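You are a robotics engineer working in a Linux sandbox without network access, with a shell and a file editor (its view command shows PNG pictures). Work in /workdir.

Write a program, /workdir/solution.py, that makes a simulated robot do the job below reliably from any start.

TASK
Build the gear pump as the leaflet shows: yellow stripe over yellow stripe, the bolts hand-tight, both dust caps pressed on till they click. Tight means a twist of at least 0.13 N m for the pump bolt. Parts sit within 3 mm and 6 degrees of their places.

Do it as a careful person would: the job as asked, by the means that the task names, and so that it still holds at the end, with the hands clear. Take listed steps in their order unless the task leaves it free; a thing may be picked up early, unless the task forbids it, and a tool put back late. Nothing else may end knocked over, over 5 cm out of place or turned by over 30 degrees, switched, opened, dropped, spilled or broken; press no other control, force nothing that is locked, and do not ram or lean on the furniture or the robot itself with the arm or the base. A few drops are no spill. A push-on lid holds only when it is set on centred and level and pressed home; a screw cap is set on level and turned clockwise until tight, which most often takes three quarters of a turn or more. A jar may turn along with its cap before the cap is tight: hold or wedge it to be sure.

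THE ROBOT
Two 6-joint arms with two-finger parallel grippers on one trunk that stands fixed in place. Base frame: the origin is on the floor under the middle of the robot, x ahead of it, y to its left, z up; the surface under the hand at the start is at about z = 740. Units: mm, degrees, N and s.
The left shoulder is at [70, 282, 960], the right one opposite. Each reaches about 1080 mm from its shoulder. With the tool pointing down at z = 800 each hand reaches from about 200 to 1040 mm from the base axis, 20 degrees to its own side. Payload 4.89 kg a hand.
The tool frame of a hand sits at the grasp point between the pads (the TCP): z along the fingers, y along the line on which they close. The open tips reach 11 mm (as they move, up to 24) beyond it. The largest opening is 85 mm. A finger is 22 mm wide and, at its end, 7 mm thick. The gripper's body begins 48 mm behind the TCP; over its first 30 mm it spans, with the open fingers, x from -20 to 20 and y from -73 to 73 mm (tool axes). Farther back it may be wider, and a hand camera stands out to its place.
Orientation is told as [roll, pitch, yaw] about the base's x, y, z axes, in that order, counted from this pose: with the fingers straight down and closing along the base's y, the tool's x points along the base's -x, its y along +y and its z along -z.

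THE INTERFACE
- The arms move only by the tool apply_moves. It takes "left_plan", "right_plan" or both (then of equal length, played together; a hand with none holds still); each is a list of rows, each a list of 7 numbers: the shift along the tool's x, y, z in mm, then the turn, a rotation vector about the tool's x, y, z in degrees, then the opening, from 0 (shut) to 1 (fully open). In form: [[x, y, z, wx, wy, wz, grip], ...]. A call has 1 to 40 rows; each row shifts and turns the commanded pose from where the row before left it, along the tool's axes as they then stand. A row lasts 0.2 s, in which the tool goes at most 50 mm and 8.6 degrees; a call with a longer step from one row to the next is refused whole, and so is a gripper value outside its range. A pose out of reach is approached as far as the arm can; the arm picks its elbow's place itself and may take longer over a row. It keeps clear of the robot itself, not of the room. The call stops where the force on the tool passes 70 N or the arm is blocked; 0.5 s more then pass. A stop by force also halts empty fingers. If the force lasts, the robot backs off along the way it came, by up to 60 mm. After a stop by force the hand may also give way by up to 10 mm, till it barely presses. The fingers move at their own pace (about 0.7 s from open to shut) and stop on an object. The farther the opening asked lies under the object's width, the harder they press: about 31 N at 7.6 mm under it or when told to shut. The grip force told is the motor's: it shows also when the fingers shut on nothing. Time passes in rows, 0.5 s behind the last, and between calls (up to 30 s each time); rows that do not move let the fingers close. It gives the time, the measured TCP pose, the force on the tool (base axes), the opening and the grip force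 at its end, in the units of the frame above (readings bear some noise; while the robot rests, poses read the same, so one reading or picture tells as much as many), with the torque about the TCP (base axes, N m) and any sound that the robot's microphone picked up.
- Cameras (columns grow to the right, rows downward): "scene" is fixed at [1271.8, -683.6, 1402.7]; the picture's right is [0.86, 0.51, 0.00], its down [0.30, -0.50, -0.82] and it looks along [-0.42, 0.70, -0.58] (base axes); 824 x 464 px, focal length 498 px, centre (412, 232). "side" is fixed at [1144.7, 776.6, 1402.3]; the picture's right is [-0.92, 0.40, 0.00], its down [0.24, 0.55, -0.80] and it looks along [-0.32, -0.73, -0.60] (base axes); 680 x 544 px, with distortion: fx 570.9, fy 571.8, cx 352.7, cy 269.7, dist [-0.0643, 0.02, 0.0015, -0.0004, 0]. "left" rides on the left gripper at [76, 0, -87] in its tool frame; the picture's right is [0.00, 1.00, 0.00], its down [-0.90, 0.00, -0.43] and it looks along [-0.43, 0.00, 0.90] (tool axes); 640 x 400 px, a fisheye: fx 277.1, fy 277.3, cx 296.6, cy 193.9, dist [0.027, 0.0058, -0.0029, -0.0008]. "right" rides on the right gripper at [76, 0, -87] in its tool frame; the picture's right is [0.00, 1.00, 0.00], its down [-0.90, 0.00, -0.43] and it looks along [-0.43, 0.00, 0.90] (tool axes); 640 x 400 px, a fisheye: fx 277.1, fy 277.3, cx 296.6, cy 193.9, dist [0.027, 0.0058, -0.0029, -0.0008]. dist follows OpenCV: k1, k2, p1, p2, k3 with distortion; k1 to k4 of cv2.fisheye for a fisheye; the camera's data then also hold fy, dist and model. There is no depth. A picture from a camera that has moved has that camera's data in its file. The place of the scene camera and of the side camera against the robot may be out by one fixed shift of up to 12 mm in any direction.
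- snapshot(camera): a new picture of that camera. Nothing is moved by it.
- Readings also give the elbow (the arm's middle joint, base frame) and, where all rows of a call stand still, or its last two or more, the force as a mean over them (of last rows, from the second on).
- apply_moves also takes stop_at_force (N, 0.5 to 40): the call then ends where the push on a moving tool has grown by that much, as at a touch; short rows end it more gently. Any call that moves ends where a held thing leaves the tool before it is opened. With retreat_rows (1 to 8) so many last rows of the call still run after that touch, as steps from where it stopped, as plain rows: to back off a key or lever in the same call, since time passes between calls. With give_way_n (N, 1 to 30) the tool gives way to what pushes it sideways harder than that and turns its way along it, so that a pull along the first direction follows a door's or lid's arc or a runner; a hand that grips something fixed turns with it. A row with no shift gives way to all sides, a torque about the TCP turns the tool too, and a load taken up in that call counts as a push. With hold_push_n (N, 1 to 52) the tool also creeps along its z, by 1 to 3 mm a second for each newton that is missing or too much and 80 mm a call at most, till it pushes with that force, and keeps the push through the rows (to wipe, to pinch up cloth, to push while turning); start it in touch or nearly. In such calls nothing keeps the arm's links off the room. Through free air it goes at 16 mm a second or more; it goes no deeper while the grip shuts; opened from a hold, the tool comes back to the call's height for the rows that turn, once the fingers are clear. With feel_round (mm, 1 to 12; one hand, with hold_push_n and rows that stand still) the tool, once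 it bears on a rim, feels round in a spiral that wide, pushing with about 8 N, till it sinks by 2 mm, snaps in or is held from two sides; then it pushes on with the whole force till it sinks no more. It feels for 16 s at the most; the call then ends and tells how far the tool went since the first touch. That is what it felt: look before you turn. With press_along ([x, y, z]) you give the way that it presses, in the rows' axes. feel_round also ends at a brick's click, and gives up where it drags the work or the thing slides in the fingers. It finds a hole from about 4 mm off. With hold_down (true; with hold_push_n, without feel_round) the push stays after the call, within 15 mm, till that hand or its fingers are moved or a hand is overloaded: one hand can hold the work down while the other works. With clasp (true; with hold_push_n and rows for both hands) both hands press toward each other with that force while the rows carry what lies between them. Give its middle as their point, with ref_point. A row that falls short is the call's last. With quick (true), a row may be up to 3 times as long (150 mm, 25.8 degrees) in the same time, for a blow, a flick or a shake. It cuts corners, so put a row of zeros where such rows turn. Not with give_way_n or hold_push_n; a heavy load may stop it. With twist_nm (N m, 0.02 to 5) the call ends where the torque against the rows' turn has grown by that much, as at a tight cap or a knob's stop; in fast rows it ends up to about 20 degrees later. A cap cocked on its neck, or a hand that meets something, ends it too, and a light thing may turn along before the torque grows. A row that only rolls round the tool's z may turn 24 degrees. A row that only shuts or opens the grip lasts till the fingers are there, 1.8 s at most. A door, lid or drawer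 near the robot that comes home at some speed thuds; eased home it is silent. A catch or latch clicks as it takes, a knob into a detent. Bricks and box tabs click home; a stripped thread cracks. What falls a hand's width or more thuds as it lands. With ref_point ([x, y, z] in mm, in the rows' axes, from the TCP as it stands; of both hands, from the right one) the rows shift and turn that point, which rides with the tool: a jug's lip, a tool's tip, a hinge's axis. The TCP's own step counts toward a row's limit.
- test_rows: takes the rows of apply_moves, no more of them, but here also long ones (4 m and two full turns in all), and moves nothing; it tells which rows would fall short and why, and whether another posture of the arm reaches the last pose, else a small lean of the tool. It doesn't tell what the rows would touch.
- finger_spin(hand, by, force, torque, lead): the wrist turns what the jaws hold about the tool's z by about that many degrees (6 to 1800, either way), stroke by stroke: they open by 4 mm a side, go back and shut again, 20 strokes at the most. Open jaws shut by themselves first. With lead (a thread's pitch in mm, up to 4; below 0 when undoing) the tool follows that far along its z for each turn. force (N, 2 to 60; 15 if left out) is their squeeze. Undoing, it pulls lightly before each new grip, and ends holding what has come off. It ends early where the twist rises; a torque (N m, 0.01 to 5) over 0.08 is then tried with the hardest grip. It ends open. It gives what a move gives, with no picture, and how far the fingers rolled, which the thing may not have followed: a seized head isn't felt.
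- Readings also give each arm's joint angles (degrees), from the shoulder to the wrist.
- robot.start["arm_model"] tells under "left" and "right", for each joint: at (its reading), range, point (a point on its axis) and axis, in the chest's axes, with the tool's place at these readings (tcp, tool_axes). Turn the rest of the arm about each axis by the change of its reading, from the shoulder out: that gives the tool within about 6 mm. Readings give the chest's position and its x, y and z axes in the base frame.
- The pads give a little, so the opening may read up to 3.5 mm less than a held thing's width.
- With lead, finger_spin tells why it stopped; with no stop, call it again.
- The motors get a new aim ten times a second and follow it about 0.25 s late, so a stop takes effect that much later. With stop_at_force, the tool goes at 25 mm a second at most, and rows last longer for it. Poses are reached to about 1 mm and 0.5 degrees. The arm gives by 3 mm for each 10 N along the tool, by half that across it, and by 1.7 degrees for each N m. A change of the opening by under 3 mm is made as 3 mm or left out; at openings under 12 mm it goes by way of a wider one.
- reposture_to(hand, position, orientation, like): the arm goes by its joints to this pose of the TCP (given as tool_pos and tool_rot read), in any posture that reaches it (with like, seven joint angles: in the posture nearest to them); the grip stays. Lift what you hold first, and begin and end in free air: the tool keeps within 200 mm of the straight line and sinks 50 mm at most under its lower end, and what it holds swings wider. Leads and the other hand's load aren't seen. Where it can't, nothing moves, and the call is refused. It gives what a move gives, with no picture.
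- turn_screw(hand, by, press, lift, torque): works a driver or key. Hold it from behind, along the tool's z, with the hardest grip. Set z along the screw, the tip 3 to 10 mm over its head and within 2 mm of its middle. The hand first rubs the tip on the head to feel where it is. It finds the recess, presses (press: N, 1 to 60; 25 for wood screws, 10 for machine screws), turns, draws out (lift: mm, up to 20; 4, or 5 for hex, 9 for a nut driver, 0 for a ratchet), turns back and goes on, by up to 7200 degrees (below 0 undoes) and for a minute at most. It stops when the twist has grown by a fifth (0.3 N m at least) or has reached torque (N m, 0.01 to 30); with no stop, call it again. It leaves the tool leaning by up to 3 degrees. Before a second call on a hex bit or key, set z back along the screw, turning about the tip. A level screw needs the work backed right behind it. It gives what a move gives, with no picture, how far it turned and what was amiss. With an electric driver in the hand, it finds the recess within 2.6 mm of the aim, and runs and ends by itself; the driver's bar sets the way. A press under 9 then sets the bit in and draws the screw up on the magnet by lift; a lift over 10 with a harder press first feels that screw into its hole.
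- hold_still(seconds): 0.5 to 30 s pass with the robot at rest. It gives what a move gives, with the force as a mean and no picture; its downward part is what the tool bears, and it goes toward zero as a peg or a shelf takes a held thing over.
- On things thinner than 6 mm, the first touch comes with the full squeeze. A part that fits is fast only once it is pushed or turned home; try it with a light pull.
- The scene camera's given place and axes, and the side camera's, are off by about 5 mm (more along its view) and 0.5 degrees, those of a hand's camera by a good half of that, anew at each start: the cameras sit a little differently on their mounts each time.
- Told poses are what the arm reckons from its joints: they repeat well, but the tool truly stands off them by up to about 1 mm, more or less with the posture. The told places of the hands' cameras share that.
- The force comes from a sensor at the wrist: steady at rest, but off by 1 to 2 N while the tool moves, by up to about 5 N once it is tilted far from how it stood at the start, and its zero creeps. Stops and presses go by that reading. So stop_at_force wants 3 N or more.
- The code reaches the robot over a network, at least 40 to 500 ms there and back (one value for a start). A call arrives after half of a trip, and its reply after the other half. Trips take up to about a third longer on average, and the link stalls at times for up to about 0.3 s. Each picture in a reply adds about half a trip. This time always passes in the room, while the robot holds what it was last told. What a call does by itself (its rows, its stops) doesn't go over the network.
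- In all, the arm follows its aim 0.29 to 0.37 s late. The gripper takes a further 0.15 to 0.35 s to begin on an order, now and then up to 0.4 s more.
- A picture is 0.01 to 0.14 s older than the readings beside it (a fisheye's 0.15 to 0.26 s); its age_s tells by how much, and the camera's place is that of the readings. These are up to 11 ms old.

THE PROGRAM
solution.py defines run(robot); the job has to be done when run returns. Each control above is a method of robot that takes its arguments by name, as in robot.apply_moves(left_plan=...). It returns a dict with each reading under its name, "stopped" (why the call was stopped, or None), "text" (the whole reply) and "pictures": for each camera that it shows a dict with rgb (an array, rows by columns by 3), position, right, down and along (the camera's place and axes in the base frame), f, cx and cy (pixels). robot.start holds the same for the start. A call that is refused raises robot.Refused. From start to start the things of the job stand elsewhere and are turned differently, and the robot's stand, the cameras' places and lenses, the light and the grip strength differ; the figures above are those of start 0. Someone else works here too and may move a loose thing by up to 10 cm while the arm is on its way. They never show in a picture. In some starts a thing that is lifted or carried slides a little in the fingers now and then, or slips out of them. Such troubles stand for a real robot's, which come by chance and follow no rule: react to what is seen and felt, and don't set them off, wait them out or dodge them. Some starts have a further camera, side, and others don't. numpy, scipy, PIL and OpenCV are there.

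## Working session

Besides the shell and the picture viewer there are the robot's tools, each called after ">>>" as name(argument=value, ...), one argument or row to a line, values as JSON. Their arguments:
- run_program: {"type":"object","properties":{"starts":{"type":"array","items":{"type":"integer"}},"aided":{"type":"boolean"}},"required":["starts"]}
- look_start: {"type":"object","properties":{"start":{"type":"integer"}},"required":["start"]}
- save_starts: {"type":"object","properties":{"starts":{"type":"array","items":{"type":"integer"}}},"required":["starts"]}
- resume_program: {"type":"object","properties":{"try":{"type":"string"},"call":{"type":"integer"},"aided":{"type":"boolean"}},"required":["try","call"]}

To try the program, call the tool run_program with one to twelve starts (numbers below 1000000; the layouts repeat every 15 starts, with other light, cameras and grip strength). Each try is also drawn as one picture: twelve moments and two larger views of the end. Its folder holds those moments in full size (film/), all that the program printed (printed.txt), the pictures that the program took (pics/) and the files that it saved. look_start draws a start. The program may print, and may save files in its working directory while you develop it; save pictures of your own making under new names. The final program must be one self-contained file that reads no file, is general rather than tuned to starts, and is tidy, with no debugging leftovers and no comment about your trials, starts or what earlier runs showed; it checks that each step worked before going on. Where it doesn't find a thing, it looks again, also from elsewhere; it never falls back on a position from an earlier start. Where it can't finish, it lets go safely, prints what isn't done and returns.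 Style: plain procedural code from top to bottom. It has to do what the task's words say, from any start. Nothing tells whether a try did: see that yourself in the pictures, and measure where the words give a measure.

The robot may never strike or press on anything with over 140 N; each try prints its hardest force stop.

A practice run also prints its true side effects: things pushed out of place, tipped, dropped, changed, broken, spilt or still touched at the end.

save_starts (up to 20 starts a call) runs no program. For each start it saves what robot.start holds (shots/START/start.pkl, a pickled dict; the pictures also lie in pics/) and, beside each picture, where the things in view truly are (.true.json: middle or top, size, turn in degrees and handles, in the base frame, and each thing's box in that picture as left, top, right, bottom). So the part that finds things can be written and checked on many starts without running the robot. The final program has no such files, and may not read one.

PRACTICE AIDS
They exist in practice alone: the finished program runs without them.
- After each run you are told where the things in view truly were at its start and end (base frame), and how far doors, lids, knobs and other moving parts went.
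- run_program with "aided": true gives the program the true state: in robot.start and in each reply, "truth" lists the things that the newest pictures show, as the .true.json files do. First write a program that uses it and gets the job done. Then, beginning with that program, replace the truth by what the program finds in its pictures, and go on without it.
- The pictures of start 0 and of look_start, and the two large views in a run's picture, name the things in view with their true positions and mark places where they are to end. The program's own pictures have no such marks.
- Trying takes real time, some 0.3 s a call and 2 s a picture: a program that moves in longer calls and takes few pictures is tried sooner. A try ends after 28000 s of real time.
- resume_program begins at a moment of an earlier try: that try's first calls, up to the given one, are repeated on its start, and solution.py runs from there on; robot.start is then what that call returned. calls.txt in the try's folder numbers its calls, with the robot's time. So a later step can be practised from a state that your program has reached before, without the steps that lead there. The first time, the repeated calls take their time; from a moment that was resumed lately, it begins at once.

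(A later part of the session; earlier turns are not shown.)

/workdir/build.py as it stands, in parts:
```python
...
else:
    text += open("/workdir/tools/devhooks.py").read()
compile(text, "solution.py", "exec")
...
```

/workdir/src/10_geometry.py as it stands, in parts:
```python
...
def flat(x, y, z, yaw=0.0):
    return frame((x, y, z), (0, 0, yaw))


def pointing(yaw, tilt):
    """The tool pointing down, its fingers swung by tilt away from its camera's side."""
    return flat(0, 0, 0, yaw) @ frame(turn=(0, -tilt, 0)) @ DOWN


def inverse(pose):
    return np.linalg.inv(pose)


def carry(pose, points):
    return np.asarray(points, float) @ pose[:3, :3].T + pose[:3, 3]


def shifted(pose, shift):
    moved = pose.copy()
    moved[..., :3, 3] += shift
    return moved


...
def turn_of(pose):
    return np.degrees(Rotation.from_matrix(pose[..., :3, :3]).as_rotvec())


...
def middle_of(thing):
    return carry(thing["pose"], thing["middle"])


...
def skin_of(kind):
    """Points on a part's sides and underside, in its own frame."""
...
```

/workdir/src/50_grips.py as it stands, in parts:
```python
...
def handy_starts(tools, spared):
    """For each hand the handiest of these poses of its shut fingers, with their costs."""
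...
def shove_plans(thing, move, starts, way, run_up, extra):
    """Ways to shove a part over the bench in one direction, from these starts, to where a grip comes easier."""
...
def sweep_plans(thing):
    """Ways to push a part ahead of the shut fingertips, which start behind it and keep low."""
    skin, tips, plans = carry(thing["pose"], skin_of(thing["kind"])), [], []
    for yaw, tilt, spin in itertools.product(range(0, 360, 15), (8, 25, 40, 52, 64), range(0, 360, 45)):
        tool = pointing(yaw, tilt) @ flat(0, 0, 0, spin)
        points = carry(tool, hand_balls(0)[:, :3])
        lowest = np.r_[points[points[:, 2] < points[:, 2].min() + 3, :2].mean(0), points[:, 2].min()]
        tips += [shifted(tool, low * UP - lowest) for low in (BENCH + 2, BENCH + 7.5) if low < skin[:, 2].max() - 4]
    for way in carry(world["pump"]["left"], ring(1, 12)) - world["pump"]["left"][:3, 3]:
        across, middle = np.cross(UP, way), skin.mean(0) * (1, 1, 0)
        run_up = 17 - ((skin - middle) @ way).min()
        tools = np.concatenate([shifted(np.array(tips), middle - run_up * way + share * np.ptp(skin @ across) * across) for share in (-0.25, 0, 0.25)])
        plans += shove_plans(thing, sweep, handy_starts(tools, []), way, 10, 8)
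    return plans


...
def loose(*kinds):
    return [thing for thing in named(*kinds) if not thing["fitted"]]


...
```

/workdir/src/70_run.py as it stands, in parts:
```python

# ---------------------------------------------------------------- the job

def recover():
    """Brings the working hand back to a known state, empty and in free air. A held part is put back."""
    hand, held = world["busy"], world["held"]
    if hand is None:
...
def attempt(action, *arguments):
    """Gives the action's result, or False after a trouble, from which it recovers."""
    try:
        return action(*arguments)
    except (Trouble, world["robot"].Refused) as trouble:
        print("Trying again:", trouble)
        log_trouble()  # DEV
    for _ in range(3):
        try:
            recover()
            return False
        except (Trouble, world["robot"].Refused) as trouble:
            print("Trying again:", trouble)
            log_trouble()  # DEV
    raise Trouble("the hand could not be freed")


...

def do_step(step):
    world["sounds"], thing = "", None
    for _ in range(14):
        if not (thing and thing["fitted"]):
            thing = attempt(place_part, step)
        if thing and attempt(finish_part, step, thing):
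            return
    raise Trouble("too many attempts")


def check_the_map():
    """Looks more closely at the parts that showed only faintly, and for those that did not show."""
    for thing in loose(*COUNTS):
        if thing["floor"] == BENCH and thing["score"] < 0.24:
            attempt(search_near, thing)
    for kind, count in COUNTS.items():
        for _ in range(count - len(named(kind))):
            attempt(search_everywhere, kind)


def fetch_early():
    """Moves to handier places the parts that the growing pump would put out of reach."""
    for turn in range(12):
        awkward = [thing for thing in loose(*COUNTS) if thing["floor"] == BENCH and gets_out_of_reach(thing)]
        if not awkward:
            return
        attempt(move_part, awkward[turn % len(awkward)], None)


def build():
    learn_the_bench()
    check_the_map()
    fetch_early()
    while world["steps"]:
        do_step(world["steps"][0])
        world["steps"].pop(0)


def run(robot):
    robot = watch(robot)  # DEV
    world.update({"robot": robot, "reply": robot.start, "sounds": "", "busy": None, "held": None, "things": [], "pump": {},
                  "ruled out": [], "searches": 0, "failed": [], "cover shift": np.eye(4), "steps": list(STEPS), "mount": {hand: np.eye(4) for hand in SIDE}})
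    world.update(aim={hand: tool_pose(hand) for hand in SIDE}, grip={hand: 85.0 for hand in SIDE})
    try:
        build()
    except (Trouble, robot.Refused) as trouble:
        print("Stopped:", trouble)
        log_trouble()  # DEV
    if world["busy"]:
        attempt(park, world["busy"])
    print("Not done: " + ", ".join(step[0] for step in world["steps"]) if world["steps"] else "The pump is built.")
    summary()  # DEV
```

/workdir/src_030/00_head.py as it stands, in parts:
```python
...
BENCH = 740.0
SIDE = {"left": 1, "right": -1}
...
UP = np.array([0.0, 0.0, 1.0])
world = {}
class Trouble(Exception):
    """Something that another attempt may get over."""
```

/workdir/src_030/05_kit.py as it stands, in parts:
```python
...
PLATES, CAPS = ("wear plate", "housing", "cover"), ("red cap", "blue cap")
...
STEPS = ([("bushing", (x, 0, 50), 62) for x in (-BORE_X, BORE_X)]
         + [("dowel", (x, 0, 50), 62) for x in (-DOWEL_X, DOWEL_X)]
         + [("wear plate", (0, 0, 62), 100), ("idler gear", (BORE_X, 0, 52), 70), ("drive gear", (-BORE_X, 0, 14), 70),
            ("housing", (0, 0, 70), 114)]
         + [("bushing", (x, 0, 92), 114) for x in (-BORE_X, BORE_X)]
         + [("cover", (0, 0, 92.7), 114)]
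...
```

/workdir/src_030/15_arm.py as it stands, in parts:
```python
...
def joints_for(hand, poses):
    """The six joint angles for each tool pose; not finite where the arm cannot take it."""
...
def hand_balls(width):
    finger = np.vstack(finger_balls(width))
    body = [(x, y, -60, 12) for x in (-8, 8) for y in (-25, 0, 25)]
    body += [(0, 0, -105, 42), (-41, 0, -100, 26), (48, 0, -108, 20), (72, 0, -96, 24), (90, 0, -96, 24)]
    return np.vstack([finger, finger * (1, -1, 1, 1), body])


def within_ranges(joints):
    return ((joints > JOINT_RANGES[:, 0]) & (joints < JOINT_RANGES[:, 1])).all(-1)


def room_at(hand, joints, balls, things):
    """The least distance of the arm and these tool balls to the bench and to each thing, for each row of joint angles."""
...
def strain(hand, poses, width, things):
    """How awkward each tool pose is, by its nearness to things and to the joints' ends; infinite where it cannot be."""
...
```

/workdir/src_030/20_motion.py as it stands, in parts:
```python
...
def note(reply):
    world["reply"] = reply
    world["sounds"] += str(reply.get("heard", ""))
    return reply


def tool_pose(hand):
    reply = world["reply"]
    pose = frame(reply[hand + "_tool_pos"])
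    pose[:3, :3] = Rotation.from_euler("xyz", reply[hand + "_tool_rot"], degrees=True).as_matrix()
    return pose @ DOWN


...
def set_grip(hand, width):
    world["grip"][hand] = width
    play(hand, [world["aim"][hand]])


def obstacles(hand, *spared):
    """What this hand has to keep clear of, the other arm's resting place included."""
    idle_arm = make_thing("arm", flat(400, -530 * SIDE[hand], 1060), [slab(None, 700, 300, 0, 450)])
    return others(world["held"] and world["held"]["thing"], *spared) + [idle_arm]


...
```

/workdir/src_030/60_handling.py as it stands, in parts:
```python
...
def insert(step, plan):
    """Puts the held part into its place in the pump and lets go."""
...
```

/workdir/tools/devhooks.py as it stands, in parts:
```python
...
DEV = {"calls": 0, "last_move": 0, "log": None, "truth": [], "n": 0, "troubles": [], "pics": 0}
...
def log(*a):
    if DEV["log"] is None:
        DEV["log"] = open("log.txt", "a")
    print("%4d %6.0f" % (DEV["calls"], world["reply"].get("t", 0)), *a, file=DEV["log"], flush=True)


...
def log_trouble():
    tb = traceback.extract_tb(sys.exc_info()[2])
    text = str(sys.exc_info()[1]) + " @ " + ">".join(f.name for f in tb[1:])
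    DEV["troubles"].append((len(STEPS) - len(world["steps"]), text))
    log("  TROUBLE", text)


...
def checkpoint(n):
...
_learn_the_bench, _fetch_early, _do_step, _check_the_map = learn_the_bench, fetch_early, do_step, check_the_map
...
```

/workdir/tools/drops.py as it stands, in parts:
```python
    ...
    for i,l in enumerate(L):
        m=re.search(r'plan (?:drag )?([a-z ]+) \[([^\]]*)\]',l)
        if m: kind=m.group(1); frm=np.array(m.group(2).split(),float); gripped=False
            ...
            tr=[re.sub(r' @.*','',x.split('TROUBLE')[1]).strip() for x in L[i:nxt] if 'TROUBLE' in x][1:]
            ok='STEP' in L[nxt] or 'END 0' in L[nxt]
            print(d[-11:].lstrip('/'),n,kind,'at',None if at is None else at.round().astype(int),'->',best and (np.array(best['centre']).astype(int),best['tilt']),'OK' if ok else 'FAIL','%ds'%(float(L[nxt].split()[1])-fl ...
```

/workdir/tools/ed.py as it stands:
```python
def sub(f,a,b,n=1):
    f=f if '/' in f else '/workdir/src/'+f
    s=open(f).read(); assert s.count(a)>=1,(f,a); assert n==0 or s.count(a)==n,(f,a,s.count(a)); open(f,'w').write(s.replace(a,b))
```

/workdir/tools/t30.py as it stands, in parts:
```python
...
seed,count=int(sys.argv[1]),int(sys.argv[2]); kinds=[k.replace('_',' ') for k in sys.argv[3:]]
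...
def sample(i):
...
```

```bash
cd /workdir; cat > /tmp/q.py <<'EOF'
import sys; sys.path.insert(0,'/workdir/tools'); sys.argv=['',0,0]
from t30 import *
for i in (1028,1051,1,16,1041,4):
    run,n,th,step=sample(i); P=world['pump']['left']
    skin=carry(th['pose'],skin_of(th['kind'])); tips=[]
    for yaw, tilt, spin in itertools.product(range(0, 360, 15), (8, 25, 40, 52, 64,72), range(0, 360, 45)):
        tool = pointing(yaw, tilt) @ flat(0, 0, 0, spin)
        points = carry(tool, hand_balls(0)[:, :3])
        lowest = np.r_[points[points[:, 2] < points[:, 2].min() + 3, :2].mean(0), points[:, 2].min()]
        tips += [shifted(tool, (BENCH+7.5) * UP - lowest)]
    tips=np.array(tips); print(i,n,th['kind'],carry(inverse(P),middle_of(th)).round())
    for dY in (0,5,10,15,20):
      m=middle_of(th)*(1,1,0)+P[:3,1]*dY*np.sign(carry(inverse(P),middle_of(th))[1])
      for hand in SIDE:
        T=shifted(tips,m); J=joints_for(hand,T); ok=within_ranges(J); O=obstacles(hand,th)
        r=room_at(hand,J[ok],hand_balls(0),O); rr=r[1:].min(0)*(r[0]>0.4)-99*(r[0]<=0.4); k=rr.argmax()
        print('  ',dY,hand,ok.sum(),(rr>0.4).sum(),'best %.1f'%rr[k],O[r[1:,k].argmin()]['kind'],T[ok][k][:3,2],T[ok][k][:3,0],end=';')
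      print()
EOF
python /tmp/q.py | cut -c1-200
```

```text
1028 9 bushing [34. 41. 16.]
   0 left 613 0 best -4.8 base [-0.1  -0.1  -0.99] [ 1.  -0.  -0.1];   0 right 352 0 best -3.3 base [-0.2   0.76 -0.62] [-0.8   0.24  0.56];
   5 left 606 0 best -0.0 idler gear [-0.1  -0.1  -0.99] [-1.   0.   0.1];   5 right 312 0 best -1.7 base [ 0.    0.79 -0.62] [-1.  0. -0.];
   10 left 580 3 best 1.7 idler gear [-0.1  -0.1  -0.99] [ 1.  -0.  -0.1];   10 right 304 6 best 1.7 base [ 0.    0.42 -0.91] [-1.  0. -0.];
   15 left 570 1 best 3.5 base [-0.1  -0.1  -0.99] [ 1.  -0.  -0.1];   15 right 293 9 best 3.4 base [ 0.    0.64 -0.77] [-0.71  0.54  0.45];
   20 left 555 7 best 4.0 base [-0.07 -0.12 -0.99] [ 0.96  0.25 -0.1 ];   20 right 283 11 best 7.0 base [ 0.    0.64 -0.77] [-0.71  0.54  0.45];
1051 1 bushing [-5. 29. 16.]
   0 left 702 0 best -11.9 base [-0.2  -0.76 -0.62] [ 0.97 -0.26 -0.  ];   0 right 309 0 best -9.3 base [-0.23  0.87 -0.44] [-0.76  0.12  0.64];
   5 left 695 0 best -7.2 base [-0.32 -0.56 -0.77] [ 0.87 -0.5  -0.  ];   5 right 288 0 best -11.9 base [ 0.2   0.76 -0.62] [-0.97  0.26 -0.  ];
   10 left 688 0 best -2.6 base [-0.32 -0.56 -0.77] [ 0.87 -0.5  -0.  ];   10 right 281 0 best -10.5 base [ 0.    0.64 -0.77] [-1.  0. -0.];
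   15 left 669 4 best 0.6 base [-0.21 -0.37 -0.91] [ 0.87 -0.5  -0.  ];   15 right 274 0 best -5.5 base [ 0.    0.64 -0.77] [-1.  0. -0.];
   20 left 649 16 best 3.0 base [-0.1  -0.1  -0.99] [ 1.  -0.  -0.1];   20 right 259 0 best -0.5 base [ 0.    0.64 -0.77] [-1.  0. -0.];
1 8 bushing [ 23. -34.  16.]
   0 left 288 0 best -8.3 base [-0.   -0.9  -0.44] [-0.71 -0.31  0.64];   0 right 580 0 best -11.5 base [-0.11  0.41 -0.91] [-0.97 -0.26 -0.  ];
   5 left 278 0 best -7.2 blue cap [-0.   -0.9  -0.44] [ 0.   -0.44  0.9 ];   5 right 575 0 best -9.2 housing [-0.11  0.41 -0.91] [-0.97 -0.26 -0.  ];
   10 left 269 0 best -5.5 leaflet [-0.   -0.79 -0.62] [ 1. -0. -0.];   10 right 552 0 best -5.0 housing [ 0.    0.42 -0.91] [-1.  0. -0.];
   15 left 263 0 best -6.1 housing [ 0.17 -0.62 -0.77] [ 0.97  0.26 -0.  ];   15 right 541 0 best -0.7 idler gear [ 0.    0.14 -0.99] [-1.  0. -0.];
   20 left 250 0 best -1.1 housing [ 0.17 -0.62 -0.77] [ 0.97  0.26 -0.  ];   20 right 521 0 best -2.3 housing [ 0.1   0.1  -0.99] [-1.   0.  -0.1];
16 9 bushing [-120.  147.   10.]
   0 left 184 0 best -11.2 tall rack [ 0.37 -0.21 -0.91] [-0.78  0.45 -0.42];   0 right 127 1 best 1.8 tall rack [ 0.2   0.76 -0.62] [ 0.97 -0.26  0.  ];
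   5 left 174 0 best -10.2 tall rack [ 0.64  0.   -0.77] [-0.54  0.71 -0.45];   5 right 115 0 best -1.3 tall rack [ 0.32  0.56 -0.77] [-0.34  0.82  0.45];
   10 left 157 0 best -7.7 tall rack [ 0.32 -0.56 -0.77] [-0.88  0.12 -0.45];   10 right 107 4 best 1.2 tall rack [ 0.32  0.56 -0.77] [-0.87  0.5  -0.  ];
   15 left 138 0 best -3.0 tall rack [ 0.62  0.17 -0.77] [-0.71  0.54 -0.45];   15 right 99 2 best 2.3 tall rack [ 0.45  0.45 -0.77] [-0.71  0.71 -0.  ];
   20 left 124 0 best -2.8 tall rack [ 0.64  0.   -0.77] [-0.54  0.71 -0.45];   20 right 91 4 best 3.6 idler gear [ 0.45  0.45 -0.77] [-0.71  0.71 -0.  ];
1041 14 bolt [-1. 43. 11.]
   0 left 666 0 best 0.1 base [-0.2  -0.76 -0.62] [ 0.97 -0.26 -0.  ];   0 right 279 0 best -5.9 base [ 0.    0.79 -0.62] [-1.  0. -0.];
   5 left 635 3 best 1.4 base [-0.2  -0.76 -0.62] [ 0.97 -0.26 -0.  ];   5 right 269 0 best -0.9 base [ 0.    0.79 -0.62] [-1.  0. -0.];
   10 left 621 4 best 1.4 base [-0.   -0.79 -0.62] [-1.  0.  0.];   10 right 257 2 best 1.4 base [ 0.    0.79 -0.62] [-1.  0. -0.];
   15 left 600 5 best 1.4 base [-0.   -0.79 -0.62] [-1.  0.  0.];   15 right 246 2 best 1.4 base [ 0.    0.79 -0.62] [-1.  0. -0.];
   20 left 581 5 best 2.9 base [-0.2  -0.76 -0.62] [ 0.97 -0.26 -0.  ];   20 right 237 2 best 2.6 base [ 0.    0.79 -0.62] [-1.  0. -0.];
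4 12 bolt [-39. -81.  11.]
   0 left 233 0 best -19.7 leaflet [ 0.21 -0.37 -0.91] [ 0.29  0.91 -0.3 ];   0 right 319 10 best 10.2 leaflet [ 0.17  0.62 -0.77] [ 0.97 -0.26  0.  ];
   5 left 209 0 best -18.6 cover [ 0.3  -0.3  -0.91] [ 0.05  0.95 -0.3 ];   5 right 313 14 best 6.7 cover [ 0.21  0.37 -0.91] [-0.93 -0.2  -0.3 ];
   10 left 203 0 best -17.0 cover [ 0.32 -0.56 -0.77] [ 0.34  0.82 -0.45];   10 right 290 5 best 3.3 cover [ 0.39  0.68 -0.62] [ 0.39 -0.73 -0.56];
   15 left 198 0 best -15.3 cover [ 0.37 -0.21 -0.91] [-0.2   0.93 -0.3 ];   15 right 284 5 best 8.2 cover [ 0.32  0.56 -0.77] [-0.88 -0.12 -0.45];
   20 left 188 0 best -14.9 leaflet [ 0.37 -0.21 -0.91] [-0.5  -0.87  0.  ];   20 right 271 3 best 10.1 leaflet [ 0.32  0.56 -0.77] [-0.88 -0.12 -0.45];
```

```bash
cd /workdir; python - <<'EOF'
import sys,re; sys.path.insert(0,'tools')
from ed import sub
f='src/50_grips.py'
sub(f,'''itertools.product(range(0, 360, 15), (8, 25, 40, 52, 64), range(0, 360, 45)):''','''itertools.product(range(0, 360, 15), (8, 25, 40, 52), range(0, 360, 90)):''')
sub(f,'''        plans += shove_plans(thing, sweep, handy_starts(tools, []), way, 10, 8)
''','''        onward = [strain(hand, shifted(tools, 40 * way), 0, obstacles(hand, thing)) for hand in SIDE]
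        plans += shove_plans(thing, sweep, handy_starts(tools[np.isfinite(onward).any(0)], []), way, 10, 8)
''')
f='src/70_run.py'
sub(f,'''    """Gives the action's result, or False after a trouble, from which it recovers."""
    try:
        return action(*arguments)
    except (Trouble, world["robot"].Refused) as trouble:
        print("Trying again:", trouble)
        log_trouble()  # DEV
''','''    """Gives the action's result, or False after a trouble, from which it recovers."""
    try:
        return action(*arguments)
    except (Trouble, world["robot"].Refused) as trouble:
        world["troubles"].append(str(trouble))
        print("Trouble:", trouble)
        log_trouble()  # DEV
''')
sub(f,'''            print("Trying again:", trouble)''','''            print("Trouble:", trouble)''')
sub(f,'''    world["sounds"], thing = "", None
    for _ in range(14):
        if not (thing and thing["fitted"]):
            thing = attempt(place_part, step)
        if thing and attempt(finish_part, step, thing):
            return
    raise Trouble("too many attempts")
''','''    """Places and finishes a part, in as many moves as it takes, till one trouble keeps coming back."""
    world["sounds"], world["troubles"], thing = "", [], None
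    for _ in range(28):
        if not (thing and thing["fitted"]):
            thing = attempt(place_part, step)
        if thing and attempt(finish_part, step, thing):
            return
        if any(world["troubles"].count(trouble) >= PATIENCE for trouble in world["troubles"]):
            break
    raise Trouble("too many attempts at the " + step[0])
''')
sub(f,'''# ---------------------------------------------------------------- the job
''','''# ---------------------------------------------------------------- the job

PATIENCE = 6

''')
sub(f,'"searches": 0, ','"searches": 0, "troubles": [], ')
f='tools/devhooks.py'
sub(f,'''def do_step(step):
    checkpoint(len(STEPS) - len(world["steps"]))
    _do_step(step)
''','''def do_step(step):
    global PATIENCE
    checkpoint(len(STEPS) - len(world["steps"]))
    if not DEV.get("inject"):
        return _do_step(step)
    PATIENCE, DEV["armed"] = 2, RNG.uniform() < DEV["inject"].get(step[0], DEV["inject"]["all"])
    try:
        _do_step(step)
    except Trouble:
        log("  GAVE UP")
        if step[0] in PLATES or "gear" in step[0]:
            raise
        if loose(step[0]):
            lost = [t for t in loose(step[0]) if t.get("confirmed")]
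            for t in lost[:1]:
                t["kind"] = "lost"


RNG = np.random.default_rng()
_play, _finish_part = play, finish_part


def play(hand, poses, **options):
    if DEV.get("armed") and world["held"] and sys._getframe(1).f_code.co_name == "travel":
        DEV["armed"] = False
        k, grip = int(RNG.integers(len(poses))), world["grip"][hand]
        if k > 36:
            _play(hand, poses[:k - 30])
            poses, k = poses[k - 30:], 30
        way = np.array([world["aim"][hand], *poses[:k + 3]])
        steps = inverse(way[:-1]) @ way[1:]
        grips = np.where(np.arange(len(steps)) < k, grip, world["held"]["grip"]["width"] + 12)
        note(world["robot"].apply_moves(**{hand + "_plan": np.c_[steps[:, :3, 3], turn_of(steps), np.minimum(grips / 85, 1)].tolist()}))
        world["aim"][hand], world["grip"][hand] = tool_pose(hand), grips[-1]
        set_grip(hand, grips[-1] + 5)
        log("   INJECT", (tool_pose(hand) @ world["held"]["pose"])[:3, 3])
        set_grip(hand, grip)
        return False
    return _play(hand, poses, **options)


def finish_part(step, thing):
    if DEV.get("inject") and step[0] == "bolt":
        return True
    return _finish_part(step, thing)
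''')
EOF
sed -i "s/ok='STEP' in L\[nxt\] or 'END 0' in L\[nxt\]/ok=('STEP' in L[nxt] or 'END 0' in L[nxt]) and not any('GAVE UP' in x for x in L[i:nxt])/; s/m=re.search(r'plan (?:drag )?/m=re.search(r'plan (?:drag )?/" tools/drops.py
echo '{"inject": {"all": 0.8}}' > dev.json; python build.py; (I="20 35" timeout 570 python tools/t30.py 0 0 > /tmp/a1.txt 2>&1 &) ; timeout 570 python tools/t10.py 1 14; cat /tmp/a1.txt
```

```text
2205 lines
1 89s [432.7 177.7 461.1 421.3   0.5] EARLY bushing r -36/4.9>; EARLY housing SLIDE_LEAFLET l[ -0. -32.] -35/12.1(1s); EARLY bolt r -20/5.5>; EARLY bolt SWING l -33/11.1(4s); EARLY bolt l -30/7.8>; housing l -47/10.9> l -20/1.6
14 65s [386.7 159.1 406.6 377.4   0.5] EARLY bolt DRAG l[-29.  -7.] 44/15.2(2s); EARLY bolt l -32/5.2>; cover l -28/3.6> l -20/1.3
long 20 44 red cap lying [735. 131. 749.] pump [131. 125.] [ 0.6 -0.8]  SWEEP l[  -0. -120.] -25/9.7(19s) l 0/11.9>(4s) l -60/6.1>(4s) r -28/2.4
long 35 44 bushing upright [918.  10. 750.] pump [ 10. -57.] [0. 0.]  SWEEP l[ -0. -40.] -25/14.6(8s) r 10/6.2
failed 0 of 0
```

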